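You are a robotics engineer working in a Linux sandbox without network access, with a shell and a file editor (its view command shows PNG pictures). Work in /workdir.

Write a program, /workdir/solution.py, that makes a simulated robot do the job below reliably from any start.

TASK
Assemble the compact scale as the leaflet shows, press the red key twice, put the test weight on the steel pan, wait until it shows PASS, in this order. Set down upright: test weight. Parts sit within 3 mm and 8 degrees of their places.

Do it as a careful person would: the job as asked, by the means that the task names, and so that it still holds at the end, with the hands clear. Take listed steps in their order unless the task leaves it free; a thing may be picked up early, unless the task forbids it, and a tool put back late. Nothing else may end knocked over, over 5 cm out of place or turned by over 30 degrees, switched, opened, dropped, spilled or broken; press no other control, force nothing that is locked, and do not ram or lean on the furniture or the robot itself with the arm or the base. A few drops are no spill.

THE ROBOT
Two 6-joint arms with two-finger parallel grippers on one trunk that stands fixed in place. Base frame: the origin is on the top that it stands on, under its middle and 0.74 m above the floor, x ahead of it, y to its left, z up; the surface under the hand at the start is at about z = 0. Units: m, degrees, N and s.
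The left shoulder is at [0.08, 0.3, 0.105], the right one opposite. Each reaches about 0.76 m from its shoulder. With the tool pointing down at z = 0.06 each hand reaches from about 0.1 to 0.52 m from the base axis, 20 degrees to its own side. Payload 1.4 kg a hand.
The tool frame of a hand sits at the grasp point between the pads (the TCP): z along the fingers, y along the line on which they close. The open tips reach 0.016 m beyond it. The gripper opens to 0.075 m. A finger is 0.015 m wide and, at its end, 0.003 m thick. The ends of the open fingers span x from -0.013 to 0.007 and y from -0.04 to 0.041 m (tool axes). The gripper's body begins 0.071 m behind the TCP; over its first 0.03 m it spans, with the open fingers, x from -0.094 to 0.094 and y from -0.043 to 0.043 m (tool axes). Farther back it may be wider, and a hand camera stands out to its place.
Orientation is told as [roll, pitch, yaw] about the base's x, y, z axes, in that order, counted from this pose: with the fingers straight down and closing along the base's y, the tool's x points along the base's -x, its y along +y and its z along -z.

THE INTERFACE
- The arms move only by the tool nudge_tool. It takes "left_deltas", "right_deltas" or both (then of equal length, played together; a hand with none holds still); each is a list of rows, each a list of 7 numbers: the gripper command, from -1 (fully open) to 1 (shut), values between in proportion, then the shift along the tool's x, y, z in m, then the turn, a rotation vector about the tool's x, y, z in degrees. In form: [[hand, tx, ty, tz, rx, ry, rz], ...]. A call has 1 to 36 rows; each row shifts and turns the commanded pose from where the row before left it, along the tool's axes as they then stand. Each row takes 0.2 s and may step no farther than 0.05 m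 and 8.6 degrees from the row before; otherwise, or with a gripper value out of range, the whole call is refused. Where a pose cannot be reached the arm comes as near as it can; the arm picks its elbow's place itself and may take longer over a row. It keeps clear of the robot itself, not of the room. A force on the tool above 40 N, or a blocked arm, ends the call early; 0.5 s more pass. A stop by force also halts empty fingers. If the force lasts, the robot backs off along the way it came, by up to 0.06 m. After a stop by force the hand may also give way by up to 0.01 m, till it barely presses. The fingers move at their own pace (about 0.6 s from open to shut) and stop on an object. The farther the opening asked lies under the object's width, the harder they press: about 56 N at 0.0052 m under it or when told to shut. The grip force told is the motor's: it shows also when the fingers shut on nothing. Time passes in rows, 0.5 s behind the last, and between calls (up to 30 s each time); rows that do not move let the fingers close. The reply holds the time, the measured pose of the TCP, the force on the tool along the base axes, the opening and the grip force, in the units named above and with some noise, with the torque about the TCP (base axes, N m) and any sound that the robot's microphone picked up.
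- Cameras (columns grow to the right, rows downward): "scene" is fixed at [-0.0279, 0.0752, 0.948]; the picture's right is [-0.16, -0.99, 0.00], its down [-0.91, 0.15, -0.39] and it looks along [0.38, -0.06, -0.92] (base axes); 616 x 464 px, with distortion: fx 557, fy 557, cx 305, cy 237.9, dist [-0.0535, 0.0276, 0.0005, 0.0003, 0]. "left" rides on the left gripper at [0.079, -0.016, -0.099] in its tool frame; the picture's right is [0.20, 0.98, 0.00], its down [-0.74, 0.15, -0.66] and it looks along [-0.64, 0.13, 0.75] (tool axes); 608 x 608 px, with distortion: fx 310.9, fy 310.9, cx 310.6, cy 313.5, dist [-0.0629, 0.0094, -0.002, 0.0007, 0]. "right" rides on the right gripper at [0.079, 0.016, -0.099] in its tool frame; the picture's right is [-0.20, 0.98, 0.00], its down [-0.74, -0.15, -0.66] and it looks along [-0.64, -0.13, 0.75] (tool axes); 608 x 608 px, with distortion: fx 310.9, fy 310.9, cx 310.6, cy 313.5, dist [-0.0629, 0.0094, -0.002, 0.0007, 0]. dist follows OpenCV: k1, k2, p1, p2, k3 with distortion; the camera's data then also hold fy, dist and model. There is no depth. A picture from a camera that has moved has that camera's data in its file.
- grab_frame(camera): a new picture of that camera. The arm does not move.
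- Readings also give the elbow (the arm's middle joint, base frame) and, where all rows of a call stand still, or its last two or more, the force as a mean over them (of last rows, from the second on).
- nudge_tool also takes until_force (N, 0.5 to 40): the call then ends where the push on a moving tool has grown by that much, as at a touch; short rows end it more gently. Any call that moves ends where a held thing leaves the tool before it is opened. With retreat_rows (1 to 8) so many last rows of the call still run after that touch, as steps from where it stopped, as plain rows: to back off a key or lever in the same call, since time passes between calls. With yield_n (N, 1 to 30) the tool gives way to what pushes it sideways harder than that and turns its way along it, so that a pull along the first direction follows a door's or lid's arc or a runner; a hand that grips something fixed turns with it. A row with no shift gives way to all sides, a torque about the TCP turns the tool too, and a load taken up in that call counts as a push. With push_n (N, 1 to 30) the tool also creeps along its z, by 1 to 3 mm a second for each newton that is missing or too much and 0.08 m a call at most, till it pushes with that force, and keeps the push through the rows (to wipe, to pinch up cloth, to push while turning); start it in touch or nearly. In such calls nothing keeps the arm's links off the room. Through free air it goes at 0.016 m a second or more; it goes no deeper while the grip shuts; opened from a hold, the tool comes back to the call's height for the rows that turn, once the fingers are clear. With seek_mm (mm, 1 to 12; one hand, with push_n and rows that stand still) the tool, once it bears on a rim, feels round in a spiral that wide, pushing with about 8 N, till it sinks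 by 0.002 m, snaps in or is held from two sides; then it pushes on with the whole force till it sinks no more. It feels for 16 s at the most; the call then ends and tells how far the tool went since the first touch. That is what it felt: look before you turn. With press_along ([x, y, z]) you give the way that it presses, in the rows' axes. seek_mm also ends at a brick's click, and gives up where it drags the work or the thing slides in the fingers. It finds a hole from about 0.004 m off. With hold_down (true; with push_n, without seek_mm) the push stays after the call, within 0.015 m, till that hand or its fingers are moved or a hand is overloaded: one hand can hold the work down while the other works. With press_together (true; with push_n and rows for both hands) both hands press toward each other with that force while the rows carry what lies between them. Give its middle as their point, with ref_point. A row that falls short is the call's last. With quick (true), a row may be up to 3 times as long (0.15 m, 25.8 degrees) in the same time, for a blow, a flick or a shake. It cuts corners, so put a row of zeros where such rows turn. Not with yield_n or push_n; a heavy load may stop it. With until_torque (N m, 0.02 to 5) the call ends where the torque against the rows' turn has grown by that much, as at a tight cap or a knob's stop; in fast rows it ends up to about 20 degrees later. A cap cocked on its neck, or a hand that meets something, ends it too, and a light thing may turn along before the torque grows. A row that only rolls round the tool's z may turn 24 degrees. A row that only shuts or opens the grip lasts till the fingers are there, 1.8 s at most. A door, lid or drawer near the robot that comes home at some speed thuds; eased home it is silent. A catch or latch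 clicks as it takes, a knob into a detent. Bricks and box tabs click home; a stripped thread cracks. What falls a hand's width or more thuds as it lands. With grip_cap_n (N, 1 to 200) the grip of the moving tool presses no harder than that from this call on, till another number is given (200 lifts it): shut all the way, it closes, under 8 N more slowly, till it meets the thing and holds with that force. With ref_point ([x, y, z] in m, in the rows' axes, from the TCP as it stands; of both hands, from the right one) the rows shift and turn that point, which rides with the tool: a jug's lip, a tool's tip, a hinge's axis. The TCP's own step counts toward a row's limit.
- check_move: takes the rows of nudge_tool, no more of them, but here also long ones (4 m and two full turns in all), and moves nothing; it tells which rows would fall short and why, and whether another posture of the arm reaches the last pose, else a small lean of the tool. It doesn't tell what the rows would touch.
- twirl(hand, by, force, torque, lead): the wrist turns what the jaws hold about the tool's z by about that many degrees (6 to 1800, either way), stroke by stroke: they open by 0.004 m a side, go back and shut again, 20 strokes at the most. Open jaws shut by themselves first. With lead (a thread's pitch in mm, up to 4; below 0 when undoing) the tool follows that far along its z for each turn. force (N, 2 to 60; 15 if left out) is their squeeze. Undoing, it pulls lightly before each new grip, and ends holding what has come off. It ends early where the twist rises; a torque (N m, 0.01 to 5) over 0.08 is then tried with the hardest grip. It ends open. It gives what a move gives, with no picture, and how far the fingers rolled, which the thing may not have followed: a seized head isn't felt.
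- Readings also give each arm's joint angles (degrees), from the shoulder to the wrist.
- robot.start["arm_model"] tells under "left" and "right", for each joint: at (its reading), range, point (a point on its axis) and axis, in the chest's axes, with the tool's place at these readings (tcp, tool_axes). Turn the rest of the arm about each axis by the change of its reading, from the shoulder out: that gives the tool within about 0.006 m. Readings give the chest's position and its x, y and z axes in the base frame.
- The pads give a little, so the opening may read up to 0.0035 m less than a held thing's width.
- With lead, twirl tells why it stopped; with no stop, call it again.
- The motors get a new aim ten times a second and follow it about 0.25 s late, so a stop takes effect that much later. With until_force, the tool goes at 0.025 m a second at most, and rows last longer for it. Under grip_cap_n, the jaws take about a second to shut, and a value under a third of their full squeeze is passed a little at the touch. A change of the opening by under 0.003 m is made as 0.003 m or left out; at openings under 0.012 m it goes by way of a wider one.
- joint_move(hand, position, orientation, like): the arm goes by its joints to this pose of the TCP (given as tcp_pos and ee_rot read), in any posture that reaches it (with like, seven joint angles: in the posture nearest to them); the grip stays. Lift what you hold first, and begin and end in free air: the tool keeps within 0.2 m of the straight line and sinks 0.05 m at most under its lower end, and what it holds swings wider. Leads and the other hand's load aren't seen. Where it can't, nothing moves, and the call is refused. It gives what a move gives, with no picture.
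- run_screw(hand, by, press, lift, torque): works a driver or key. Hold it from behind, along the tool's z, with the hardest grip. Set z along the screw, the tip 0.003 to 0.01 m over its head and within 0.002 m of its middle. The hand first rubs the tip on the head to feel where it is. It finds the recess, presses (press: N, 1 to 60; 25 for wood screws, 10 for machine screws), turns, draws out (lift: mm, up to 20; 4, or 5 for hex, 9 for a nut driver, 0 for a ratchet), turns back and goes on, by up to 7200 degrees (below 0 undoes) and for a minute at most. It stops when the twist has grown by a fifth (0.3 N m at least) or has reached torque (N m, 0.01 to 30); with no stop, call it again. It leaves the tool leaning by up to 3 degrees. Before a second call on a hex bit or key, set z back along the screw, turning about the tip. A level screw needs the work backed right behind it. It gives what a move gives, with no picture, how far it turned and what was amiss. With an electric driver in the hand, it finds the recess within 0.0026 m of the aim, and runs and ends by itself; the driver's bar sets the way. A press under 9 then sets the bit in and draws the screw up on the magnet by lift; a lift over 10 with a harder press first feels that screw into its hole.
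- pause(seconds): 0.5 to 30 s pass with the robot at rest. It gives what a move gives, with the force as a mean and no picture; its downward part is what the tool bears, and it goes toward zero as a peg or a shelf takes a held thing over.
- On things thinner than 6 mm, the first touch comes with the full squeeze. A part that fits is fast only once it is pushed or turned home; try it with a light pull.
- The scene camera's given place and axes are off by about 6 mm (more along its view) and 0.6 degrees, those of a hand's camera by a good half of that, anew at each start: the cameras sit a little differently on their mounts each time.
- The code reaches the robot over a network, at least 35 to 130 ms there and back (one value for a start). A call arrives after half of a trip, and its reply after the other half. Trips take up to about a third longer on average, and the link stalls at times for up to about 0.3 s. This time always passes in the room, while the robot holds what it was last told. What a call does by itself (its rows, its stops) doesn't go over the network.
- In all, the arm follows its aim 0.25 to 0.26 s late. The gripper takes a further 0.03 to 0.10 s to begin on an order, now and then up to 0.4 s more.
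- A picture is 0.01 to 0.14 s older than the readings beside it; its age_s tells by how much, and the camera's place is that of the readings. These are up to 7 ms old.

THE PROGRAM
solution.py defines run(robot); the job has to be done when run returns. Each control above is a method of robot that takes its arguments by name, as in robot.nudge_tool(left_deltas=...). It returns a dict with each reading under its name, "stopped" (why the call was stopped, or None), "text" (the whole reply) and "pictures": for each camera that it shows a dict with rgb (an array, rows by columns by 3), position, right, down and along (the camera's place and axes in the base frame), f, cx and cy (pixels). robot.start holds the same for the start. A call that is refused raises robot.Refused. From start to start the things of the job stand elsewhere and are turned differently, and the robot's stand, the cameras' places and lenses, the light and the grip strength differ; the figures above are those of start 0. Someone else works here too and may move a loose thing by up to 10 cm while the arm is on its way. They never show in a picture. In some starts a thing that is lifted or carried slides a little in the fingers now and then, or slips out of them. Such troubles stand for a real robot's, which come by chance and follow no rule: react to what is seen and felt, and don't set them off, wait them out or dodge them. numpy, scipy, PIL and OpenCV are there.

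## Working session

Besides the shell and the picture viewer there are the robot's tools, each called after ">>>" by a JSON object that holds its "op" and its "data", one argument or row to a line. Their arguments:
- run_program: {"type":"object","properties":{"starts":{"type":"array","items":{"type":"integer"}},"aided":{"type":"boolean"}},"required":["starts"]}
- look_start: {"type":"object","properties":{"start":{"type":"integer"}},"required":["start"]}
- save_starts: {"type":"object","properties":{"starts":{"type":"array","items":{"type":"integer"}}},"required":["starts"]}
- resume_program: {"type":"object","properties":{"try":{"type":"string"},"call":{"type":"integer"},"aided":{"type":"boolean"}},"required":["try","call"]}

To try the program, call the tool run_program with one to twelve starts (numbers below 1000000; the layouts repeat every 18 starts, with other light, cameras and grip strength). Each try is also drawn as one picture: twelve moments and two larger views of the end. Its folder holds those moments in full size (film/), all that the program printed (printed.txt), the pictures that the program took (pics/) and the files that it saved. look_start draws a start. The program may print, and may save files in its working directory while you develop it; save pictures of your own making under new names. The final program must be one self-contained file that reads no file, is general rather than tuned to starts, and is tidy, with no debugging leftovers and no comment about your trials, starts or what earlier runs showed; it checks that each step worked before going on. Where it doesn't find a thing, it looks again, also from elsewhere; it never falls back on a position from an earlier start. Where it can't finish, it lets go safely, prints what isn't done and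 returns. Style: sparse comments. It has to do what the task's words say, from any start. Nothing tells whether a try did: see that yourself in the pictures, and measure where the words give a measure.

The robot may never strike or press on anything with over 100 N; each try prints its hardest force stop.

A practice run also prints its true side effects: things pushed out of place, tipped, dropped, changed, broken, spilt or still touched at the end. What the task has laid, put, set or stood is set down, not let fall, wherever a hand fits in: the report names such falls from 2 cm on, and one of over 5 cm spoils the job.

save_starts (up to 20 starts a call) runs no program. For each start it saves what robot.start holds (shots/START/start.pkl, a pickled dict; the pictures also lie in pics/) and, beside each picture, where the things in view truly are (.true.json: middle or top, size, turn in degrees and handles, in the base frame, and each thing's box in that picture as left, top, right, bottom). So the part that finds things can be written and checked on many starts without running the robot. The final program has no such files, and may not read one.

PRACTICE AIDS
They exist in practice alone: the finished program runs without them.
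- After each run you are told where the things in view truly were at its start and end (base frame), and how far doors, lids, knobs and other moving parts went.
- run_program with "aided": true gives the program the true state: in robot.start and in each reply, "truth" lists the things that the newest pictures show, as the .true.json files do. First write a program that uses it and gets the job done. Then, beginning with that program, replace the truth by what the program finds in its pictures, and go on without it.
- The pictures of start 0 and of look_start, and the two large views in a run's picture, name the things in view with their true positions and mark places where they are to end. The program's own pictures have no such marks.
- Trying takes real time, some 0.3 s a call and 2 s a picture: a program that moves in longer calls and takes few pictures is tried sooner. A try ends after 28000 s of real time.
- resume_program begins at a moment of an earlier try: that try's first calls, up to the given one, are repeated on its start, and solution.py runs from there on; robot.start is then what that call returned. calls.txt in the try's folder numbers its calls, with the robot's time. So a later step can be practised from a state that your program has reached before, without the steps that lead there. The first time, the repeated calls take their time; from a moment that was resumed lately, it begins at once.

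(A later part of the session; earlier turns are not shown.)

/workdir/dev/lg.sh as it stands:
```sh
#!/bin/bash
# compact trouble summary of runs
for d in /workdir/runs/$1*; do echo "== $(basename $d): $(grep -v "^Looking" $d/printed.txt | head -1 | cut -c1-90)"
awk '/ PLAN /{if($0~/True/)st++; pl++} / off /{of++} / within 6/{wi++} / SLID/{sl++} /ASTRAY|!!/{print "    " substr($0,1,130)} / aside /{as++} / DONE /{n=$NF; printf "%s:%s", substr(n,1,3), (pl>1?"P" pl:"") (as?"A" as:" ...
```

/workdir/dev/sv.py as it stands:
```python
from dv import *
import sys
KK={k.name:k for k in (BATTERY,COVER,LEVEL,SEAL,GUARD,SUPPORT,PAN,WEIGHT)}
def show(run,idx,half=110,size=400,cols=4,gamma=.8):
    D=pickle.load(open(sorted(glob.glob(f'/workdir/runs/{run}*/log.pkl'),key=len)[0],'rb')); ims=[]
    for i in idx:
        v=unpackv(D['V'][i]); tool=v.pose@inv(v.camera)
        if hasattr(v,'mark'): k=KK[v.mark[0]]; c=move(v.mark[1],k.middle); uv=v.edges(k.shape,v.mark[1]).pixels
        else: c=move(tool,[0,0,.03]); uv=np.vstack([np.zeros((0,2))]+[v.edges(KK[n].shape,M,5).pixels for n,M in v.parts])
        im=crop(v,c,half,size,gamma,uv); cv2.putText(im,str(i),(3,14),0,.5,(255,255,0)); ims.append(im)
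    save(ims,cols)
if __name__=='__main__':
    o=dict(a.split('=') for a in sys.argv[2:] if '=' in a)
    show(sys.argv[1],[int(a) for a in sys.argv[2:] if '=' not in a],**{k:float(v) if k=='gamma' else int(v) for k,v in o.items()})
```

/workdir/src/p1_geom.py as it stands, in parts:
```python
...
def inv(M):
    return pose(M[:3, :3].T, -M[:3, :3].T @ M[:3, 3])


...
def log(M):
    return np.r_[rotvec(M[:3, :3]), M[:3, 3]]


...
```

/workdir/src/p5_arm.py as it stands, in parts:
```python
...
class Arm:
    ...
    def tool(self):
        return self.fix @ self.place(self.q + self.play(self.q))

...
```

>>> {"op": "run_program", "data": {
  "starts": [55,57,62,63,64,65,66,67,68,69,70,71],
  "aided": true
}}

```text
start 55: the program ran to its end; ended at 686 s after 493 calls; force stops 0; side effects: none; picture: runs/039_start55/film.png
truly, at the start (base frame, m): dust seal middle [0.186, 0.159, 0.014], turned 114.0 degrees; steel pan middle [0.363, -0.123, 0.014], turned -90.0 degrees; pan guard middle [0.334, -0.227, 0.018], turned 63.0 degrees; penlight battery middle [0.323, 0.24, 0.016], turned 5.0 degrees; penlight battery middle [0.192, 0.256, 0.016], turned -9.0 degrees; battery cover middle [0.388, 0.117, 0.018], turned -115.0 degrees; bubble level middle [0.256, 0.273, 0.008], turned -180.0 degrees; pan support middle [0.265, -0.101, 0.016], turned 82.0 degrees; red key middle [0.255, -0.032, 0.031], slid to -0.0 (shut 0.0, open 0.002); test weight middle [0.222, -0.233, 0.042], turned -14.0 degrees; steel pan top [0.363, -0.123, 0.019], turned -90.0 degrees; compact scale middle [0.318, 0.002, 0.03], turned -90.0 degrees; scale job board middle [0.318, 0.002, 0.012], turned -90.0 degrees; grey key middle [0.232, -0.032, 0.031],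 slid to -0.0 (shut 0.0, open 0.002); leaflet middle [0.579, 0.009, 0.133], turned -90.0 degrees; duster middle [0.568, 0.702, 0.021], its own corners [[0.507, 0.675, 0.001], [0.473, 0.751, 0.004], [0.582, 0.651, 0.042], [0.623, 0.618, 0.001]], 21% lying open
truly, at the end (base frame, m): steel pan middle [0.314, 0.002, 0.05], turned -90.0 degrees; pan guard middle [0.314, 0.001, 0.038], turned 90.0 degrees; battery cover middle [0.386, 0.002, 0.038], turned -90.0 degrees; bubble level middle [0.296, -0.04, 0.032], turned 148.0 degrees; red key middle [0.255, -0.032, 0.031], slid to -0.0 (shut 0.0, open 0.002); test weight middle [0.314, 0.001, 0.088], turned 137.0 degrees; steel pan top [0.314, 0.002, 0.055], turned -90.0 degrees; compact scale middle [0.318, 0.002, 0.03], turned -90.0 degrees; scale job board middle [0.318, 0.002, 0.012], turned -90.0 degrees; grey key middle [0.232, -0.032, 0.031], slid to -0.0 (shut 0.0, open 0.002); leaflet middle [0.579, 0.009, 0.133], turned -90.0 degrees; duster middle [0.568, 0.702, 0.021], its own corners [[0.507, 0.675, 0.001], [0.473, 0.751, 0.004], [0.582, 0.651, 0.042], [0.623, 0.618, 0.001]], 21% lying open
truly, parts that move: red key slides from 0 (shut) to 2 (open) mm: -0 at the start, -0 to 1.5 on the way, -0 at the end; grey key slides from 0 (shut) to 2 (open) mm: -0 at the start, -0 to -0 on the way, -0 at the end
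The scale is assembled and shows PASS.
calls 493 views 128 t 686.1 real 1359

start 57: the program ran to its end; ended at 669 s after 476 calls; force stops 0; side effects: none; picture: runs/039_start57/film.png
truly, at the start (base frame, m): dust seal middle [0.218, 0.199, 0.014], turned -97.0 degrees; steel pan middle [0.363, -0.073, 0.014], turned -90.0 degrees; pan guard middle [0.4, -0.21, 0.018], turned -65.0 degrees; penlight battery middle [0.119, 0.13, 0.007], turned -85.0 degrees; penlight battery middle [0.3, 0.308, 0.016], turned -135.0 degrees; battery cover middle [0.433, 0.185, 0.018], turned 15.0 degrees; bubble level middle [0.227, 0.278, 0.017], turned 95.0 degrees; pan support middle [0.193, -0.05, 0.016], turned 95.0 degrees; red key middle [0.255, 0.018, 0.031], slid to -0.0 (shut 0.0, open 0.002); test weight middle [0.189, -0.143, 0.042], turned -116.0 degrees; steel pan top [0.363, -0.073, 0.019], turned -90.0 degrees; compact scale middle [0.318, 0.052, 0.03], turned -90.0 degrees; scale job board middle [0.318, 0.052, 0.012], turned -90.0 degrees; leaflet middle [0.584, 0.043, 0.133], turned -89.0 degrees; grey key middle [0.232, 0.018, 0.031], slid to -0.0 (shut 0.0, open 0.002)
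truly, at the end (base frame, m): steel pan middle [0.314, 0.053, 0.05], turned -90.0 degrees; pan guard middle [0.314, 0.052, 0.038], turned -90.0 degrees; battery cover middle [0.386, 0.052, 0.038], turned -90.0 degrees; bubble level middle [0.296, 0.01, 0.031], turned 143.0 degrees; red key middle [0.255, 0.018, 0.031], slid to -0.0 (shut 0.0, open 0.002); test weight middle [0.313, 0.053, 0.088], turned -103.0 degrees; steel pan top [0.314, 0.053, 0.055], turned -90.0 degrees; compact scale middle [0.318, 0.052, 0.03], turned -90.0 degrees; scale job board middle [0.318, 0.052, 0.012], turned -90.0 degrees; leaflet middle [0.584, 0.043, 0.133], turned -89.0 degrees; grey key middle [0.232, 0.018, 0.031], slid to -0.0 (shut 0.0, open 0.002)
truly, parts that move: red key slides from 0 (shut) to 2 (open) mm: -0 at the start, -0 to 1.5 on the way, -0 at the end; grey key slides from 0 (shut) to 2 (open) mm: -0 at the start, -0 to -0 on the way, -0 at the end
Looking again: the pan guard is not where it was.
The scale is assembled and shows PASS.
calls 476 views 125 t 669.1 real 1263

start 62: the program ran to its end; ended at 599 s after 431 calls; force stops 0; side effects: none; picture: runs/039_start62/film.png
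truly, at the start (base frame, m): dust seal middle [0.18, 0.014, 0.012], turned 70.0 degrees; steel pan middle [0.363, -0.123, 0.014], turned -90.0 degrees; pan guard middle [0.37, -0.25, 0.018], turned 164.0 degrees; penlight battery middle [0.175, 0.308, 0.007], turned 34.0 degrees; penlight battery middle [0.227, 0.184, 0.016], turned -122.0 degrees; battery cover middle [0.351, 0.116, 0.018], turned 101.0 degrees; bubble level middle [0.294, 0.198, 0.017], turned 150.0 degrees; pan support middle [0.253, -0.123, 0.019], turned -90.0 degrees; red key middle [0.255, -0.032, 0.031], slid to -0.0 (shut 0.0, open 0.002); test weight middle [0.211, -0.193, 0.042], turned -23.0 degrees; steel pan top [0.363, -0.123, 0.019], turned -90.0 degrees; compact scale middle [0.318, 0.002, 0.03], turned -90.0 degrees; leaflet middle [0.578, 0.053, 0.133], turned -89.0 degrees; scale job board middle [0.318, 0.002, 0.012], turned -90.0 degrees; grey key middle [0.232, -0.032, 0.031], slid to -0.0 (shut 0.0, open 0.002); duster middle [0.568, 0.702, 0.021], its own corners [[0.507, 0.675, 0.001], [0.473, 0.751, 0.004], [0.582, 0.651, 0.042], [0.623, 0.618, 0.001]], 21% lying open
truly, at the end (base frame, m): steel pan middle [0.315, 0.001, 0.05], turned -90.0 degrees; pan guard middle [0.314, 0.002, 0.038], turned 90.0 degrees; battery cover middle [0.386, 0.001, 0.038], turned 90.0 degrees; bubble level middle [0.297, -0.04, 0.032], turned 180.0 degrees; red key middle [0.255, -0.032, 0.031], slid to -0.0 (shut 0.0, open 0.002); test weight middle [0.314, 0.002, 0.088], turned 100.0 degrees; steel pan top [0.315, 0.001, 0.055], turned -90.0 degrees; compact scale middle [0.318, 0.002, 0.03], turned -90.0 degrees; leaflet middle [0.578, 0.053, 0.133], turned -89.0 degrees; scale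 job board middle [0.318, 0.002, 0.012], turned -90.0 degrees; grey key middle [0.232, -0.032, 0.031], slid to -0.0 (shut 0.0, open 0.002)
truly, parts that move: red key slides from 0 (shut) to 2 (open) mm: -0 at the start, -0 to 1.5 on the way, -0 at the end; grey key slides from 0 (shut) to 2 (open) mm: -0 at the start, -0 to -0 on the way, -0 at the end
The scale is assembled and shows PASS.
calls 431 views 112 t 599.0 real 1169

start 63: the program ran to its end; ended at 618 s after 426 calls; force stops 0; side effects: none; picture: runs/039_start63/film.png
truly, at the start (base frame, m): dust seal middle [0.246, 0.242, 0.014], turned -40.0 degrees; steel pan middle [0.413, -0.073, 0.014], turned -90.0 degrees; pan guard middle [0.456, -0.16, 0.018], turned 146.0 degrees; penlight battery middle [0.254, 0.178, 0.016], turned 57.0 degrees; penlight battery middle [0.369, 0.19, 0.016], turned -35.0 degrees; battery cover middle [0.478, 0.272, 0.018], turned -133.0 degrees; bubble level middle [0.242, 0.1, 0.017], turned 172.0 degrees; pan support middle [0.247, -0.08, 0.016], turned -124.0 degrees; red key middle [0.305, 0.018, 0.031], slid to -0.0 (shut 0.0, open 0.002); test weight middle [0.363, -0.193, 0.042], turned -145.0 degrees; steel pan top [0.413, -0.073, 0.019], turned -90.0 degrees; compact scale middle [0.368, 0.052, 0.03], turned -90.0 degrees; scale job board middle [0.368, 0.052, 0.012], turned -90.0 degrees; grey key middle [0.282, 0.018, 0.031], slid to -0.0 (shut 0.0, open 0.002); leaflet middle [0.628, 0.052, 0.133], turned -90.0 degrees
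truly, at the end (base frame, m): steel pan middle [0.363, 0.052, 0.05], turned -90.0 degrees; pan guard middle [0.363, 0.052, 0.038], turned 90.0 degrees; battery cover middle [0.436, 0.052, 0.038], turned 90.0 degrees; bubble level middle [0.346, 0.01, 0.032], turned 143.0 degrees; red key middle [0.305, 0.018, 0.031], slid to -0.0 (shut 0.0, open 0.002); test weight middle [0.364, 0.052, 0.088], turned 113.0 degrees; steel pan top [0.363, 0.052, 0.055], turned -90.0 degrees; compact scale middle [0.368, 0.052, 0.03], turned -90.0 degrees; scale job board middle [0.368, 0.052, 0.012], turned -90.0 degrees; grey key middle [0.282, 0.018, 0.031], slid to -0.0 (shut 0.0, open 0.002); leaflet middle [0.628, 0.052, 0.133], turned -90.0 degrees
truly, parts that move: red key slides from 0 (shut) to 2 (open) mm: -0 at the start, -0 to 1.5 on the way, -0 at the end; grey key slides from 0 (shut) to 2 (open) mm: -0 at the start, -0 to -0 on the way, -0 at the end
The scale is assembled and shows PASS.
calls 426 views 109 t 618.2 real 1107

start 64: the program ran to its end; ended at 732 s after 357 calls; force stops 0; side effects: none; picture: runs/039_start64/film.png
truly, at the start (base frame, m): dust seal middle [0.227, 0.293, 0.011], turned 145.0 degrees; steel pan middle [0.454, -0.068, 0.014], turned -176.0 degrees; pan guard middle [0.445, -0.158, 0.018], turned -94.0 degrees; penlight battery middle [0.383, 0.3, 0.016], turned -84.0 degrees; penlight battery middle [0.25, 0.25, 0.016], turned 176.0 degrees; battery cover middle [0.47, 0.196, 0.018], turned -10.0 degrees; bubble level middle [0.239, 0.172, 0.017], turned -71.0 degrees; pan support middle [0.335, -0.13, 0.016], turned -83.0 degrees; red key middle [0.305, 0.018, 0.031], slid to -0.0 (shut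 0.0, open 0.002); test weight middle [0.27, -0.2, 0.042], turned -25.0 degrees; steel pan top [0.454, -0.068, 0.019], turned -176.0 degrees; compact scale middle [0.368, 0.052, 0.03], turned -90.0 degrees; scale job board middle [0.368, 0.052, 0.012], turned -90.0 degrees; grey key middle [0.282, 0.018, 0.031], slid to -0.0 (shut 0.0, open 0.002); leaflet middle [0.622, 0.066, 0.133], turned -91.0 degrees
truly, at the end (base frame, m): dust seal middle [0.227, 0.293, 0.011], turned 145.0 degrees; steel pan middle [0.454, -0.068, 0.014], turned -176.0 degrees; pan guard middle [0.445, -0.158, 0.018], turned -94.0 degrees; battery cover middle [0.437, 0.021, 0.043], turned -89.0 degrees; bubble level middle [0.348, -0.024, 0.04], turned -88.0 degrees; pan support middle [0.335, -0.13, 0.016], turned -83.0 degrees; red key middle [0.307, -0.017, 0.039], slid to -0.0 (shut 0.0, open 0.002); test weight middle [0.27, -0.2, 0.042], turned -25.0 degrees; steel pan top [0.454, -0.068, 0.019], turned -176.0 degrees; compact scale middle [0.369, 0.018, 0.035], turned -88.0 degrees; scale job board middle [0.368, 0.052, 0.012], turned -90.0 degrees; grey key middle [0.284, -0.018, 0.039], slid to -0.0 (shut 0.0, open 0.002); leaflet middle [0.622, 0.066, 0.133], turned -91.0 degrees
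truly, parts that move: red key slides from 0 (shut) to 2 (open) mm: -0 at the start, -0 to -0 on the way, -0 at the end; grey key slides from 0 (shut) to 2 (open) mm: -0 at the start, -0 to -0 on the way, -0 at the end
Looking again: the bubble level is not in its place.
Stopped: the bubble level cannot be found. Not done: fit the bubble level; fit the dust seal; fit the pan guard; fit the pan support; fit the steel pan; press the red key; press the red key again; put the test weight on the pan; wait for PASS.
calls 357 views 97 t 732.4 real 1731

start 65: the program ran to its end; ended at 658 s after 446 calls; force stops 0; side effects: none; picture: runs/039_start65/film.png
truly, at the start (base frame, m): dust seal middle [0.242, 0.105, 0.014], turned 110.0 degrees; steel pan middle [0.449, -0.16, 0.014], turned -78.0 degrees; pan guard middle [0.38, -0.317, 0.016], turned 77.0 degrees; penlight battery middle [0.2, -0.091, 0.007], turned -99.0 degrees; penlight battery middle [0.31, 0.205, 0.016], turned 18.0 degrees; battery cover middle [0.478, 0.081, 0.018], turned -173.0 degrees; bubble level middle [0.38, 0.06, 0.017], turned -55.0 degrees; pan support middle [0.376, 0.159, 0.016], turned -172.0 degrees; red key middle [0.305, -0.082, 0.031], slid to -0.0 (shut 0.0, open 0.002); test weight middle [0.263, -0.301, 0.042], turned 76.0 degrees; steel pan top [0.449, -0.16, 0.019], turned -78.0 degrees; compact scale middle [0.368, -0.048, 0.03], turned -90.0 degrees; grey key middle [0.282, -0.082, 0.031], slid to -0.0 (shut 0.0, open 0.002); scale job board middle [0.368, -0.048, 0.012], turned -90.0 degrees; leaflet middle [0.628, -0.048, 0.133], turned -90.0 degrees; duster middle [0.618, 0.652, 0.021], its own corners [[0.557, 0.625, 0.001], [0.523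, 0.701, 0.004], [0.632, 0.601, 0.042], [0.673, 0.568, 0.001]], 21% lying open
truly, at the end (base frame, m): dust seal middle [0.365, -0.047, 0.034], turned -91.0 degrees; steel pan middle [0.364, -0.047, 0.05], turned -90.0 degrees; pan guard middle [0.364, -0.047, 0.038], turned 90.0 degrees; battery cover middle [0.436, -0.048, 0.038], turned 90.0 degrees; bubble level middle [0.346, -0.089, 0.032], turned -98.0 degrees; pan support middle [0.364, -0.047, 0.046], turned -91.0 degrees; red key middle [0.305, -0.081, 0.031], slid to -0.0 (shut 0.0, open 0.002); test weight middle [0.365, -0.048, 0.088], turned 78.0 degrees; steel pan top [0.364, -0.047, 0.055], turned -90.0 degrees; compact scale middle [0.368, -0.047, 0.03], turned -90.0 degrees; grey key middle [0.282, -0.081, 0.031], slid to -0.0 (shut 0.0, open 0.002); scale job board middle [0.368, -0.048, 0.012], turned -90.0 degrees; leaflet middle [0.628, -0.048, 0.133], turned -90.0 degrees; duster middle [0.618, 0.652, 0.021], its own corners [[0.557, 0.625, 0.001], [0.523, 0.701, 0.004], [0.632, 0.601, 0.042], [0.673, 0.568, 0.001]], 21% lying open
truly, parts that move: red key slides from 0 (shut) to 2 (open) mm: -0 at the start, -0 to 1.5 on the way, -0 at the end; grey key slides from 0 (shut) to 2 (open) mm: -0 at the start, -0 to -0 on the way, -0 at the end
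The scale is assembled and shows PASS.
calls 446 views 118 t 657.9 real 1239

start 66: the program ran to its end; ended at 634 s after 442 calls; force stops 0; side effects: none; picture: runs/039_start66/film.png
truly, at the start (base frame, m): dust seal middle [0.18, 0.233, 0.013], turned -91.0 degrees; steel pan middle [0.406, -0.139, 0.014], turned 151.0 degrees; pan guard middle [0.415, -0.259, 0.017], turned 120.0 degrees; penlight battery middle [0.175, 0.015, 0.014], turned 160.0 degrees; penlight battery middle [0.185, 0.091, 0.016], turned -159.0 degrees; battery cover middle [0.422, 0.124, 0.018], turned -4.0 degrees; bubble level middle [0.279, 0.179, 0.017], turned 178.0 degrees; pan support middle [0.186, -0.106, 0.016], turned -59.0 degrees; red key middle [0.255, -0.032, 0.031], slid to -0.0 (shut 0.0, open 0.002); test weight middle [0.281, -0.186, 0.042], turned 34.0 degrees; steel pan top [0.406, -0.139, 0.019], turned 151.0 degrees; compact scale middle [0.318, 0.002, 0.03], turned -90.0 degrees; leaflet middle [0.573, 0.04, 0.133], turned -91.0 degrees; scale job board middle [0.318, 0.002, 0.012], turned -90.0 degrees; grey key middle [0.232, -0.032, 0.031], slid to -0.0 (shut 0.0, open 0.002); duster middle [0.568, 0.702, 0.021], its own corners [[0.507, 0.675, 0.001], [0.473, 0.751, 0.004], [0.582, 0.651, 0.042], [0.623, 0.618, 0.001]], 21% lying open
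truly, at the end (base frame, m): steel pan middle [0.314, 0.002, 0.05], turned 90.0 degrees; pan guard middle [0.314, 0.002, 0.038], turned 90.0 degrees; battery cover middle [0.386, 0.002, 0.038], turned -90.0 degrees; bubble level middle [0.296, -0.04, 0.032], turned -96.0 degrees; red key middle [0.255, -0.032, 0.031], slid to -0.0 (shut 0.0, open 0.002); test weight middle [0.314, 0.001, 0.088], turned -78.0 degrees; steel pan top [0.314, 0.002, 0.055], turned 90.0 degrees; compact scale middle [0.318, 0.002, 0.03], turned -90.0 degrees; leaflet middle [0.573, 0.04, 0.133], turned -91.0 degrees; scale job board middle [0.318, 0.002, 0.012], turned -90.0 degrees; grey key middle [0.232, -0.032, 0.031], slid to -0.0 (shut 0.0, open 0.002); duster middle [0.568, 0.702, 0.021], its own corners [[0.507, 0.675, 0.001], [0.473, 0.751, 0.004], [0.582, 0.651, 0.042], [0.623, 0.618, 0.001]], 21% lying open
truly, parts that move: red key slides from 0 (shut) to 2 (open) mm: -0 at the start, -0 to 1.5 on the way, -0 at the end; grey key slides from 0 (shut) to 2 (open) mm: -0 at the start, -0 to -0 on the way, -0 at the end
The scale is assembled and shows PASS.
calls 442 views 113 t 633.9 real 1153

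start 67: the program ran to its end; ended at 582 s after 411 calls; force stops 0; side effects: none; picture: runs/039_start67/film.png
truly, at the start (base frame, m): dust seal middle [0.18, 0.134, 0.012], turned 101.0 degrees; steel pan middle [0.37, -0.081, 0.014], turned 77.0 degrees; pan guard middle [0.392, -0.186, 0.018], turned 64.0 degrees; penlight battery middle [0.204, 0.293, 0.016], turned -67.0 degrees; penlight battery middle [0.278, 0.182, 0.016], turned -90.0 degrees; battery cover middle [0.404, 0.225, 0.018], turned -36.0 degrees; bubble level middle [0.32, 0.161, 0.017], turned -29.0 degrees; pan support middle [0.276, -0.101, 0.016], turned 88.0 degrees; red key middle [0.255, 0.018, 0.031], slid to -0.0 (shut 0.0, open 0.002); test weight middle [0.238, -0.165, 0.042], turned -123.0 degrees; steel pan top [0.37, -0.081, 0.019], turned 77.0 degrees; compact scale middle [0.318, 0.052, 0.03], turned -90.0 degrees; leaflet middle [0.584, 0.089, 0.133], turned -91.0 degrees; scale job board middle [0.318, 0.052, 0.012], turned -90.0 degrees; grey key middle [0.232, 0.018, 0.031], slid to -0.0 (shut 0.0, open 0.002)
truly, at the end (base frame, m): steel pan middle [0.314, 0.052, 0.05], turned 90.0 degrees; pan guard middle [0.314, 0.052, 0.038], turned 90.0 degrees; battery cover middle [0.386, 0.052, 0.038], turned -90.0 degrees; bubble level middle [0.296, 0.01, 0.032], turned -26.0 degrees; red key middle [0.255, 0.018, 0.031], slid to -0.0 (shut 0.0, open 0.002); test weight middle [0.315, 0.053, 0.088], turned -106.0 degrees; steel pan top [0.314, 0.052, 0.055], turned 90.0 degrees; compact scale middle [0.318, 0.052, 0.03], turned -90.0 degrees; leaflet middle [0.584, 0.089, 0.133], turned -91.0 degrees; scale job board middle [0.318, 0.052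, 0.012], turned -90.0 degrees; grey key middle [0.232, 0.018, 0.031], slid to -0.0 (shut 0.0, open 0.002)
truly, parts that move: red key slides from 0 (shut) to 2 (open) mm: -0 at the start, -0 to 1.5 on the way, -0 at the end; grey key slides from 0 (shut) to 2 (open) mm: -0 at the start, -0 to -0 on the way, -0 at the end
The scale is assembled and shows PASS.
calls 411 views 108 t 582.3 real 1088

start 68: the program ran to its end; ended at 961 s after 654 calls; force stops 0; side effects: none; picture: runs/039_start68/film.png
truly, at the start (base frame, m): dust seal middle [0.335, 0.021, 0.014], turned 56.0 degrees; steel pan middle [0.47, 0.027, 0.014], turned 6.0 degrees; pan guard middle [0.456, -0.336, 0.018], turned -10.0 degrees; penlight battery middle [0.308, -0.195, 0.016], turned 37.0 degrees; penlight battery middle [0.279, 0.16, 0.016], turned 110.0 degrees; battery cover middle [0.474, 0.133, 0.018], turned -112.0 degrees; bubble level middle [0.262, -0.206, 0.017], turned 88.0 degrees; pan support middle [0.322, -0.273, 0.016], turned -154.0 degrees; red key middle [0.305, -0.132, 0.031], slid to -0.0 (shut 0.0, open 0.002); test weight middle [0.239, -0.291, 0.042], turned -99.0 degrees; steel pan top [0.47, 0.027, 0.019], turned 6.0 degrees; compact scale middle [0.368, -0.098, 0.03], turned -90.0 degrees; grey key middle [0.282, -0.132, 0.031], slid to -0.0 (shut 0.0, open 0.002); scale job board middle [0.368, -0.098, 0.012], turned -90.0 degrees; leaflet middle [0.628, -0.098, 0.133], turned -90.0 degrees; duster middle [0.618, 0.602, 0.021], its own corners [[0.557, 0.575, 0.001], [0.523, 0.651, 0.004], [0.632, 0.551, 0.042], [0.673, 0.518, 0.001]], 21% lying open
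truly, at the end (base frame, m): dust seal middle [0.364, -0.098, 0.034], turned -3.0 degrees; steel pan middle [0.364, -0.098, 0.05], turned 90.0 degrees; pan guard middle [0.364, -0.098, 0.038], turned -90.0 degrees; battery cover middle [0.436, -0.098, 0.038], turned 90.0 degrees; bubble level middle [0.346, -0.139, 0.032], turned 44.0 degrees; red key middle [0.305, -0.132, 0.031], slid to -0.0 (shut 0.0, open 0.002); test weight middle [0.362, -0.096, 0.088], turned -85.0 degrees; steel pan top [0.364, -0.098, 0.055], turned 90.0 degrees; compact scale middle [0.368, -0.098, 0.03], turned -90.0 degrees; grey key middle [0.282, -0.132, 0.031], slid to -0.0 (shut 0.0, open 0.002); scale job board middle [0.368, -0.098, 0.012], turned -90.0 degrees; leaflet middle [0.628, -0.098, 0.133], turned -90.0 degrees; duster middle [0.618, 0.602, 0.021], its own corners [[0.557, 0.575, 0.001], [0.523, 0.651, 0.004], [0.632, 0.551, 0.042], [0.673, 0.518, 0.001]], 21% lying open
truly, parts that move: red key slides from 0 (shut) to 2 (open) mm: -0 at the start, -0 to 1.5 on the way, -0 at the end; grey key slides from 0 (shut) to 2 (open) mm: -0 at the start, -0 to -0 on the way, -0 at the end
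Looking again: the test weight has slipped from the hand.
The scale is assembled and shows PASS.
calls 654 views 174 t 961.4 real 1628

start 69: the program ran to its end; ended at 718 s after 505 calls; force stops 0; side effects: none; picture: runs/039_start69/film.png
truly, at the start (base frame, m): dust seal middle [0.238, 0.201, 0.014], turned -127.0 degrees; steel pan middle [0.389, -0.15, 0.014], turned 87.0 degrees; pan guard middle [0.415, -0.318, 0.016], turned -88.0 degrees; penlight battery middle [0.234, -0.046, 0.016], turned 69.0 degrees; penlight battery middle [0.236, 0.077, 0.016], turned 162.0 degrees; battery cover middle [0.445, 0.143, 0.018], turned -22.0 degrees; bubble level middle [0.361, 0.069, 0.017], turned -163.0 degrees; pan support middle [0.221, -0.263, 0.009], turned 179.0 degrees; red key middle [0.305, -0.082, 0.031], slid to -0.0 (shut 0.0, open 0.002); test weight middle [0.321, -0.222, 0.042], turned -50.0 degrees; steel pan top [0.389, -0.15, 0.019], turned 87.0 degrees; compact scale middle [0.368, -0.048, 0.03], turned -90.0 degrees; grey key middle [0.282, -0.082, 0.031], slid to -0.0 (shut 0.0, open 0.002); scale job board middle [0.368, -0.048, 0.012], turned -90.0 degrees; leaflet middle [0.618, -0.087, 0.133], turned -90.0 degrees; duster middle [0.618, 0.652, 0.021], its own corners [[0.557, 0.625, 0.001], [0.523, 0.701, 0.004], [0.632, 0.601, 0.042], [0.673, 0.568, 0.001]], 21% lying open
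truly, at the end (base frame, m): dust seal middle [0.364, -0.047, 0.034], turned 86.0 degrees; steel pan middle [0.364, -0.047, 0.05], turned 90.0 degrees; pan guard middle [0.365, -0.047, 0.038], turned -90.0 degrees; battery cover middle [0.436, -0.047, 0.038], turned -90.0 degrees; bubble level middle [0.346, -0.089, 0.032], turned 25.0 degrees; red key middle [0.305, -0.082, 0.031], slid to -0.0 (shut 0.0, open 0.002); test weight middle [0.364, -0.049, 0.088], turned -38.0 degrees; compact scale middle [0.368, -0.048, 0.03], turned -90.0 degrees; grey key middle [0.282, -0.082, 0.031], slid to -0.0 (shut 0.0, open 0.002); scale job board middle [0.368, -0.048, 0.012], turned -90.0 degrees; leaflet middle [0.618, -0.087, 0.133], turned -90.0 degrees; duster middle [0.618, 0.652, 0.021], its own corners [[0.557, 0.625, 0.001], [0.523, 0.701, 0.004], [0.632, 0.601, 0.042], [0.673, 0.568, 0.001]], 21% lying open
truly, parts that move: red key slides from 0 (shut) to 2 (open) mm: -0 at the start, -0 to 1.5 on the way, -0 at the end; grey key slides from 0 (shut) to 2 (open) mm: -0 at the start, -0 to -0 on the way, -0 at the end
Looking again: the test weight is not under the hand.
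The scale is assembled and shows PASS.
calls 505 views 132 t 718.4 real 1351

start 70: the program ran to its end; ended at 715 s after 515 calls; force stops 0; side effects: none; picture: runs/039_start70/film.png
truly, at the start (base frame, m): dust seal middle [0.247, 0.229, 0.014], turned -173.0 degrees; steel pan middle [0.339, -0.146, 0.014], turned 167.0 degrees; pan guard middle [0.419, -0.262, 0.017], turned -10.0 degrees; penlight battery middle [0.178, 0.121, 0.015], turned -5.0 degrees; penlight battery middle [0.308, 0.103, 0.016], turned 89.0 degrees; battery cover middle [0.402, 0.127, 0.018], turned 117.0 degrees; bubble level middle [0.235, 0.081, 0.017], turned 174.0 degrees; pan support middle [0.251, -0.213, 0.016], turned -12.0 degrees; red key middle [0.255, -0.032, 0.031], slid to -0.0 (shut 0.0, open 0.002); test weight middle [0.123, -0.132, 0.019], turned -91.0 degrees; steel pan top [0.339, -0.146, 0.019], turned 167.0 degrees; compact scale middle [0.318, 0.002, 0.03], turned -90.0 degrees; scale job board middle [0.318, 0.002, 0.012], turned -90.0 degrees; grey key middle [0.232, -0.032, 0.031], slid to -0.0 (shut 0.0, open 0.002); leaflet middle [0.586, 0.014, 0.133], turned -90.0 degrees; duster middle [0.568, 0.702, 0.021], its own corners [[0.507, 0.675, 0.001], [0.473, 0.751, 0.004], [0.582, 0.651, 0.042], [0.623, 0.618, 0.001]], 21% lying open
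truly, at the end (base frame, m): steel pan middle [0.314, 0.002, 0.05], turned 90.0 degrees; pan guard middle [0.314, 0.002, 0.038], turned -90.0 degrees; battery cover middle [0.386, 0.002, 0.038], turned 90.0 degrees; bubble level middle [0.296, -0.04, 0.032], turned -102.0 degrees; red key middle [0.255, -0.032, 0.031], slid to -0.0 (shut 0.0, open 0.002); test weight middle [0.314, 0.002, 0.088], turned 134.0 degrees; compact scale middle [0.318, 0.002, 0.03], turned -90.0 degrees; scale job board middle [0.318, 0.002, 0.012], turned -90.0 degrees; grey key middle [0.232, -0.032, 0.031], slid to -0.0 (shut 0.0, open 0.002); leaflet middle [0.586, 0.014, 0.133], turned -90.0 degrees; duster middle [0.568, 0.702, 0.021], its own corners [[0.507, 0.675, 0.001], [0.473, 0.751, 0.004], [0.582, 0.651, 0.042], [0.623, 0.618, 0.001]], 21% lying open
truly, parts that move: red key slides from 0 (shut) to 2 (open) mm: -0 at the start, -0 to 1.5 on the way, -0 at the end; grey key slides from 0 (shut) to 2 (open) mm: -0 at the start, -0 to -0 on the way, -0 at the end
Looking again: the pan guard is not where it was.
The scale is assembled and shows PASS.
calls 515 views 134 t 715.3 real 1351

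start 71: the program ran to its end; ended at 695 s after 480 calls; force stops 0; side effects: none; picture: runs/039_start71/film.png
truly, at the start (base frame, m): dust seal middle [0.285, 0.252, 0.014], turned -4.0 degrees; steel pan middle [0.413, -0.123, 0.014], turned -90.0 degrees; pan guard middle [0.395, -0.231, 0.018], turned -163.0 degrees; penlight battery middle [0.307, 0.199, 0.016], turned -174.0 degrees; penlight battery middle [0.236, 0.163, 0.016], turned 4.0 degrees; battery cover middle [0.429, 0.12, 0.018], turned -177.0 degrees; bubble level middle [0.239, -0.089, 0.017], turned 13.0 degrees; pan support middle [0.32, -0.115, 0.016], turned 157.0 degrees; red key middle [0.305, -0.032, 0.031], slid to -0.0 (shut 0.0, open 0.002); test weight middle [0.252, 0.102, 0.042], turned 130.0 degrees; steel pan top [0.413, -0.123, 0.019], turned -90.0 degrees; compact scale middle [0.368, 0.002, 0.03], turned -90.0 degrees; grey key middle [0.282, -0.032, 0.031], slid to -0.0 (shut 0.0, open 0.002); scale job board middle [0.368, 0.002, 0.012], turned -90.0 degrees; leaflet middle [0.634, 0.006, 0.133], turned -90.0 degrees
truly, at the end (base frame, m): steel pan middle [0.364, 0.002, 0.05], turned -90.0 degrees; pan guard middle [0.364, 0.002, 0.038], turned 90.0 degrees; battery cover middle [0.436, 0.002, 0.038], turned 90.0 degrees; bubble level middle [0.346, -0.04, 0.032], turned -50.0 degrees; red key middle [0.305, -0.032, 0.031], slid to -0.0 (shut 0.0, open 0.002); test weight middle [0.366, 0.001, 0.088], turned 38.0 degrees; steel pan top [0.364, 0.002, 0.055], turned -90.0 degrees; compact scale middle [0.368, 0.002, 0.03], turned -90.0 degrees; grey key middle [0.282, -0.032, 0.031], slid to -0.0 (shut 0.0, open 0.002); scale job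 board middle [0.368, 0.002, 0.012], turned -90.0 degrees; leaflet middle [0.634, 0.006, 0.133], turned -90.0 degrees
truly, parts that move: red key slides from 0 (shut) to 2 (open) mm: -0 at the start, -0 to 1.5 on the way, -0 at the end; grey key slides from 0 (shut) to 2 (open) mm: -0 at the start, -0 to -0 on the way, -0 at the end
The scale is assembled and shows PASS.
calls 480 views 125 t 694.9 real 1285
```

```bash
cd /workdir; cat /tmp/cover1.txt; bash dev/lg.sh 039; awk '/DONE.*cover/{f=1} f' runs/039_start64/log.txt | cut -c1-250 | head -60
```

```text
[0, 1, 2, 3, 4, 5, 6, 7, 8, 9, 10, 11, 12, 13, 14, 15, 16, 17]
31 038_start60 3 bubble level lying [-86.  73.  17.] base [239.  76.] 17.1
95 033_start52 8 test weight lying [-177.  -64.   19.] base [125. -60.] 12.1
175 038_start58 8 test weight lying [-132. -349.   19.] base [ 233. -347.] 12.5
206 038_start58 8 test weight lying [ -29. -329.   19.] base [ 335. -327.] 12.4
242 038_start60 3 bubble level lying [-221.   57.    8.] base [104.  60.] 14.3
253 038_start55 1 battery lying [-173.  275.    7.] base [139. 276.] None
299 038_start58 8 test weight lying [-178. -290.   19.] base [ 187. -288.] 13.3
316 038_start58 8 test weight lying [  15. -339.   19.] base [ 379. -337.] 12.7
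413 038_start60 3 bubble level lying [-146.   30.    8.] base [179.  33.] None
427 038_start59 3 bubble level lying [-244.  -45.    8.] base [ 74. -41.] None
528 038_start60 3 bubble level lying [-153.  152.    8.] base [172. 155.] 15.0
544 033_start46 0 battery lying [-57. 275.   7.] base [320. 327.] 12.7
587 038_start57 0 battery lying [-269.   15.    7.] base [50. 67.] 12.4
610 038_start59 3 bubble level lying [ -79. -101.   17.] base [239. -97.] 15.0
691 038_start61 1 battery lying [-55. 243.  16.] base [310. 195.] 12.3
done 700
== 039_start55: The scale is assembled and shows PASS.
bat: bat:P2A1 cov: lev:P2A1 sea: gua: sup:P2A1w2 pan: wei:  | rest P0 A0 o0 w0 S0
== 039_start57: The scale is assembled and shows PASS.
bat: bat:P2A1 cov: lev: sea:     c269 v69 ASTRAY the pan guard is not where it was
gua: sup: pan: wei:  | rest P0 A0 o0 w0 S0
== 039_start62: The scale is assembled and shows PASS.
bat: bat:P2A1 cov: lev: sea: gua: sup: pan: wei:  | rest P0 A0 o0 w0 S0
== 039_start63: The scale is assembled and shows PASS.
bat: bat: cov: lev: sea: gua: sup:o3 pan: wei:  | rest P0 A0 o0 w0 S0
== 039_start64: Stopped: the bubble level cannot be found. Not done: fit the bubble level; fit the dust se
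bat: bat: cov:     c199 v50 ASTRAY the bubble level is not in its place
    c355 v96 !! STOP Traceback (most recent call last):
 | rest P1 A0 o1 w1 S0
== 039_start65: The scale is assembled and shows PASS.
bat: bat: cov:S2 lev: sea: gua: sup:o6w5 pan: wei:  | rest P0 A0 o0 w0 S0
== 039_start66: The scale is assembled and shows PASS.
bat: bat: cov: lev: sea:P2A1 gua: sup: pan: wei:  | rest P0 A0 o0 w0 S0
== 039_start67: The scale is assembled and shows PASS.
bat: bat: cov: lev: sea: gua: sup: pan:o3 wei:  | rest P0 A0 o0 w0 S0
== 039_start68: The scale is assembled and shows PASS.
bat: bat:P2A1 cov: lev: sea: gua: sup: pan:     c408 v104 !! nudge_tool stopped in row 7 (right hand): the held thing left the tool; the commanded pose is now the measured one []
    c409 v104 ASTRAY the test weight has slipped from the hand
pan:     c532 v132 !! FOLLOW [0.0 0.0 0.2 0.9 4.1 0.0]
    c632 v165 !! FOLLOW [0.0 0.0 -0.1 1.2 -4.0 0.0]
wei:P8A3o8w7S2  | rest P0 A0 o0 w0 S0
== 039_start69: The scale is assembled and shows PASS.
bat: bat: cov:o3 lev: sea:P2w2 gua: sup: pan:     c424 v108 ASTRAY the test weight is not under the hand
wei:P2  | rest P0 A0 o0 w0 S0
== 039_start70: The scale is assembled and shows PASS.
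bat: bat:P2A1 cov: lev: sea:     c275 v70 ASTRAY the pan guard is not where it was
gua: sup: pan: wei:P2A1  | rest P0 A0 o0 w0 S0
== 039_start71: The scale is assembled and shows PASS.
bat: bat:P2A1 cov: lev: sea: gua: sup: pan: wei:P2A1o5  | rest P0 A0 o0 w0 S0
c162 v41 DONE battery cover
c168 v43 inspect dust seal 0.91 129 [0.8 1.8 -1.1] err[0.2 1.8 -1.5] tilt 27
c168 v43 inspect bubble level 0.82 112 [-0.4 -0.1 -0.6] err[-0.2 -0.0 -0.2] tilt 0
c168 v43 PLAN bubble level left 0.38 False 16.00 14.00 [-23.2 -42.0 47.9] [0.1 0.0 -1.0]
c173 v43    align [0.6 -0.2 0.8] [-0.3 0.1 0.2]
c174 v44 hover True 0.91 58 [0.4 0.2 -0.0] [0.4 -0.1 0.7]
c175 v44    align [-0.6 0.5 -1.4] [0.1 0.2 0.3]
c177 v44    align [-0.4 -0.2 -0.4] [-0.2 -0.1 0.2]
c177 v44 down [0.1 -0.0 -0.2 0.5 -0.0 0.3]
c179 v44 shut 14.40 16.00 39.90
c182 v46 held True 0.86 0.75 21 [-0.0 0.0 0.0 -0.0 -0.1 0.0] 14.40 err[0.8 0.6 0.4] tilt 0
c185 v46    align [0.2 -0.3 0.2] [-0.1 -0.1 0.2]
c186 v47 held True 0.95 0.75 21 [0.0 -0.5 0.0 -0.1 -0.2 -0.2] 14.40 err[0.8 -0.1 -0.5] tilt 0
c186 v47 off [0.8 -0.1 -1.0] [0.2 0.6 0.0]
c188 v48 held True 0.95 0.64 18 [0.0 -0.2 0.0 -0.0 -0.1 0.0] 14.40 err[0.6 -0.3 -0.4] tilt 1
c188 v48 within 6.50 [0.6 -0.3 2.6] [0.0 -0.4 -0.0] [2.8 -1.5 2.2] 
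c189 v48 push 4 [0.8 0.8 0.3] [0.4 -0.5 -0.0] [1.4 -0.5 3.2] 
c190 v48 push 9 [0.8 1.0 -1.5] [0.5 -0.4 -0.0] [2.1 -1.0 9.4] snap
c199 v50 SEATED bubble level 0.00 [-0.2 -0.2 -0.0] [0.5 -0.6 0.0] 0.00 [-0.8 -0.4 0.1] err[-2.2 33.8 -8.0] tilt 5
c199 v50 ASTRAY the bubble level is not in its place
c231 v60 found pan guard 0.93 err[0.7 -0.2 0.4] tilt 0
c231 v60 found dust seal 0.91 err[-0.8 -0.1 -0.5] tilt 27
c231 v60 found pan support 0.87 err[0.0 -0.1 1.6] tilt 0
c231 v60 found steel pan 0.81 err[0.2 -0.0 -0.3] tilt 0
c231 v60 found test weight 0.54 err[-0.2 -0.3 0.7] tilt 0
c231 v60 flat bubble level 0.49 err[-47.9 5.3 -22.4] tilt 5
c243 v64 search [-22.0 -42.0 30.0] 4
c243 v64 found bubble level 0.49 err[-47.9 5.3 -22.4] tilt 5
c279 v74 flat bubble level 0.51 err[-47.9 5.2 -22.5] tilt 5
c293 v78 search [-60.0 -0.0 30.0] 4
c293 v78 found bubble level 0.51 err[-47.9 5.2 -22.5] tilt 5
c326 v88 flat bubble level 0.46 err[-47.7 6.9 -21.7] tilt 5
c341 v92 search [60.0 0.0 30.0] 4
c355 v96 search [-67.7 -69.1 30.0] 4
c355 v96 found bubble level 0.44 err[-42.1 11.3 -5.7] tilt 5
c355 v96 !! STOP Traceback (most recent call last):
  File "solution.py", line 1731, in install
    part = self.settled(seat) or self.bring(seat)
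                                 ~~~~~~~~~~^^^^^^
  File "solution.py", line 1703, in bring
    return part if self.seated(step.arm, part, seat) else None
                   ~~~~~~~~~~~^^^^^^^^^^^^^^^^^^^^^^
  File "solution.py", line 1670, in seated
    raise Astray("the %s is not in its place" % kind.name)
<run_path>.Astray: the bubble level is not in its place

During handling of the above exception, another exception occurred:

Traceback (most recent call last):
  File "solution.py", line 1813, in run
    steps[0][1](job)
    ~~~~~~~~~~~^^^^^
  File "solution.py", line 1735, in install
    self.survey()
    ~~~~~~~~~~~^^
  File "solution.py", line 1427, in survey
    raise Failed("the %s cannot be found" % missing[0].name)
<run_path>.Failed: the bubble level cannot be found
```

```bash
cd /workdir; sed -n '186,200p' runs/039_start64/calls.txt; grep -h -o "push [0-9]* .*snap" runs/03[389]*/log.txt | wc -l; for f in runs/03[389]*/log.txt; do awk '/PLAN/{k=$4} k=="bubble" && /push/{print $4,$NF}' $f; done | sort | uniq -c; python3 - <<'E'
import pickle,numpy as np
np.set_printoptions(suppress=True)
D=pickle.load(open('/workdir/runs/039_start64/log.pkl','rb'))
for i in range(46,53):
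    v=D['V'][i]; tool=v['pose']@np.linalg.inv(v['camera'])
    tr={t['name']:(np.round((np.array(t['centre'])-D['S'])*1000,1),t['tilt']) for t in v['truth'] or []}
    print(i,v['call'],v['side'],np.round(tool[:3,3]*1000,1),np.round(tool[:3,2],2),np.round(tool[:3,1],2),np.round(np.degrees(v['joints'])),round(v['width']*1000,1),{k:tr[k] for k in tr if k in('compact scale','bubble level')})
E
cd dev; python3 sv.py 039_start64 47 48 49 50 half=200 size=500 cols=2
```

```text
186 278.5 s grab_frame
187 280.4 s nudge_tool
188 280.5 s grab_frame
189 281.7 s nudge_tool
190 283.1 s nudge_tool
191 284.5 s nudge_tool
192 285.5 s nudge_tool
193 287.3 s nudge_tool
194 287.5 s check_move
195 289.1 s nudge_tool
196 289.2 s grab_frame
197 290.1 s check_move
198 294.6 s nudge_tool
199 294.7 s grab_frame
200 295.9 s check_move
139
      1 4 0.3]
      2 4 1.0]
      1 4 1.2]
      1 4 1.5]
      1 4 2.2]
      1 4 2.3]
      2 4 2.4]
      1 4 2.6]
      1 4 2.8]
      1 4 3.2]
      1 4 3.3]
      1 4 3.4]
      1 4 3.5]
      1 4 3.6]
      2 4 3.7]
      2 4 4.0]
      2 4 4.1]
      1 4 4.2]
      1 4 4.7]
      2 4 4.8]
      2 4 5.1]
      2 4 5.6]
      1 4 5.8]
      1 4 6.2]
      1 4 6.8]
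      1 4 7.1]
      2 9 10.0]
      1 9 10.2]
      1 9 10.3]
      1 9 10.4]
      1 9 10.8]
      1 9 10.9]
      1 9 6.1]
      1 9 7.5]
      1 9 7.6]
      1 9 7.8]
      1 9 7.9]
      3 9 8.8]
      1 9 9.2]
      3 9 9.3]
      2 9 9.4]
      3 9 9.5]
      2 9 9.6]
      2 9 9.7]
      2 9 9.8]
      2 9 9.9]
      2 9 snapTraceback (most recent call last):
  File "<stdin>", line 6, in <module>
KeyError: 'tilt'
```

View /workdir/v/a.png

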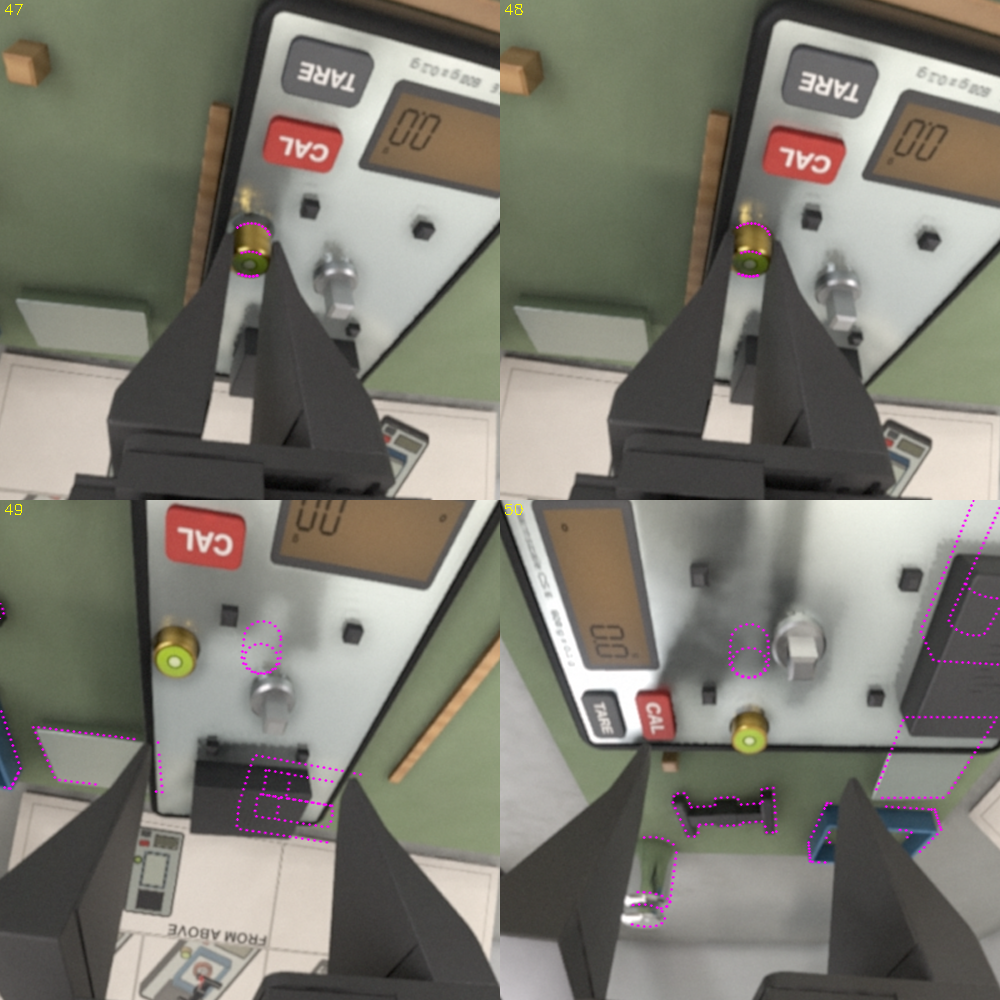

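```bash
cd /workdir; for f in runs/0[123]*/log.txt; do awk '/ PLAN /{k=$4 "_" $5; sub(/_(left|right)/,"",k)} / push /{print k,$4,($NF=="snap"?"snap":"-")}' $f; done | sort -k1,1 -k2,2n | uniq -c; grep -l "push 9 .*snap" runs/*/log.txt; ls dev; cat dev/e_drop.py
```

```text
      1 battery 3.00 -
      8 battery 4 -
    164 battery 5 -
     67 battery 8 -
    105 battery 8 snap
      4 battery 12 -
     59 battery 12 snap
      4 battery 14 -
      4 battery 17 -
      4 battery 20 -
      4 battery 23 -
      4 battery 27 -
      7 battery_cover 3.00 -
      3 battery_cover 4 -
     77 battery_cover 5 -
     80 battery_cover 8 -
     75 battery_cover 12 -
      3 battery_cover 12 snap
      2 battery_cover 14 -
     19 battery_cover 16 -
     55 battery_cover 16 snap
      1 battery_cover 17 -
      2 battery_cover 20 -
      1 battery_cover 21 -
     18 battery_cover 21 snap
      1 battery_cover 23 -
      2 battery_cover 27 -
      1 battery_cover 27 snap
     77 bubble_level 4 -
      3 bubble_level 8 -
     70 bubble_level 9 -
      4 bubble_level 9 snap
      1 bubble_level 12 -
      2 bubble_level 14 -
      1 bubble_level 17 -
      2 bubble_level 20 -
      1 bubble_level 23 -
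      2 bubble_level 27 -
     88 dust_seal 2 -
      2 dust_seal 3.00 -
      1 pan_guard 3.00 -
     68 pan_guard 4 -
      1 pan_support 4 -
     67 pan_support 5 -
     68 pan_support 8 -
     68 pan_support 12 -
     32 pan_support 16 -
     35 pan_support 16 snap
      1 pan_support 17 -
     32 pan_support 21 snap
      1 pan_support 23 -
     73 steel_pan 3 -
      1 steel_pan 3.00 -
     11 test_weight 2 -
      1 test_weight 8.00 -
runs/026_start12/log.txt
runs/028_start16/log.txt
runs/039_start57/log.txt
runs/039_start64/log.txt
__pycache__
a_desc.py
a_self.py
a_settle.py
an1.py
an2.py
an3.py
an4.py
an5.py
ba0.pkl
c1.py
c2.py
cal.pkl
cam.py
cover.py
crop.py
d1.py
d2.py
d3.py
dbg.py
dsp.py
dv.py
e_band.py
e_desc.py
e_drop.py
e_seal.py
e_seal2.py
e_self.py
e_settle.py
e_wait.py
e_walk.py
e_why.py
ed.py
ex.py
ex2.py
f1.py
f2.py
f3.py
f4.py
fit.py
g1.py
g2.py
g3.py
g4.py
g5.py
g6.py
k1.py
k2.py
k3.py
k4.py
k5.py
k6.py
kin.py
l1.py
l2.py
land.py
lay.py
lg.sh
load.py
mont.py
mv.py
pba.py
pl.py
pl2.py
q1.py
q2.py
q3.py
q4.py
rs.py
rs1.py
rs2.py
rs3.py
rs4.py
rs5.py
s1.py
s2.py
s3.py
s4.py
s5.py
s6.py
s7.py
scale_ba.py
sv.pkl
sv.py
t1.py
z1.py
z2.py
z3.py
z4.py
z5.py
# ---- induced drops: DROPS maps start signature to kinds
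_rng = np.random.default_rng()
_travel = Job.travel
_pending = None
def _travel2(self, arm, goals, terrain, points=None):
    global _pending
    if _pending is None:
        names = [s.kind.name for s in ASSEMBLY[1:]] + ['test weight']
        _pending = list(_rng.choice(names, NDROPS, replace=False, p=np.array(ODDS) / sum(ODDS)))
    part = next((p for p in self.loose if p.arm is arm), None)
    if part is None or part.kind.name not in _pending or norm(goals[0][:2, 3]) > 0.1 or (part.kind is BATTERY and not self.fitted and _rng.random() < .5):
        return _travel(self, arm, goals, terrain, points)
    self.make_room(arm)
    way = route(arm, goals[0], terrain, points)
    if way is None: return False
    _pending.remove(part.kind.name)
    rows = arm.rows(way, 1.0); M = arm.tool; near = []
    for k, r in enumerate(rows):
        M = M @ exp(np.r_[np.array(r[4:]) * DEG, r[1:4]]); c = move(M @ inv(part.grasp), part.kind.middle)
        if (np.abs(c[:2]) < [0.125, 0.08]).all(): near.append((k, c))
    w = np.array([1 + 200 * norm(c - near[max(i - 1, 0)][1]) for i, (k, c) in enumerate(near)])
    k, c = near[_rng.choice(len(near), p=w / w.sum())]
    rows = rows[:k + 2]
    for r in rows[k:]: r[0] = max(-1, 1 - 2 * (part.width + 0.012) / arm.OPEN)
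    while rows:
        reply = self.robot.nudge_tool(**{arm.side + "_deltas": rows[:36]}); rows = rows[36:]
    arm.read(reply); arm.aim, arm.unsure, arm.emptied, arm.parked = arm.q.copy(), 10.0, True, False
    note("!! INDUCED", part.kind.name, c / MM)
    return False
Job.travel = _travel2
NDROPS, ODDS = 4, [1, 1, 1, 1, 1, 1, 1, 1]
```

```bash
cd /workdir; ls start0/pics; ls shots/5/pics; ls v | head -50
```

```text
000_left.json
000_left.png
000_right.json
000_right.png
000_scene.json
000_scene.png
000_left.json
000_left.png
000_left.true.json
000_right.json
000_right.png
000_right.true.json
000_scene.json
000_scene.png
000_scene.true.json
a.png
b.png
leaf0.png
m0.png
m1.png
m2.png
m_battery.png
m_cover.png
m_guard.png
m_level.png
m_pan.png
m_seal.png
m_support.png
m_weight.png
p_cover.png
p_level.png
p_support.png
p_weight.png
```

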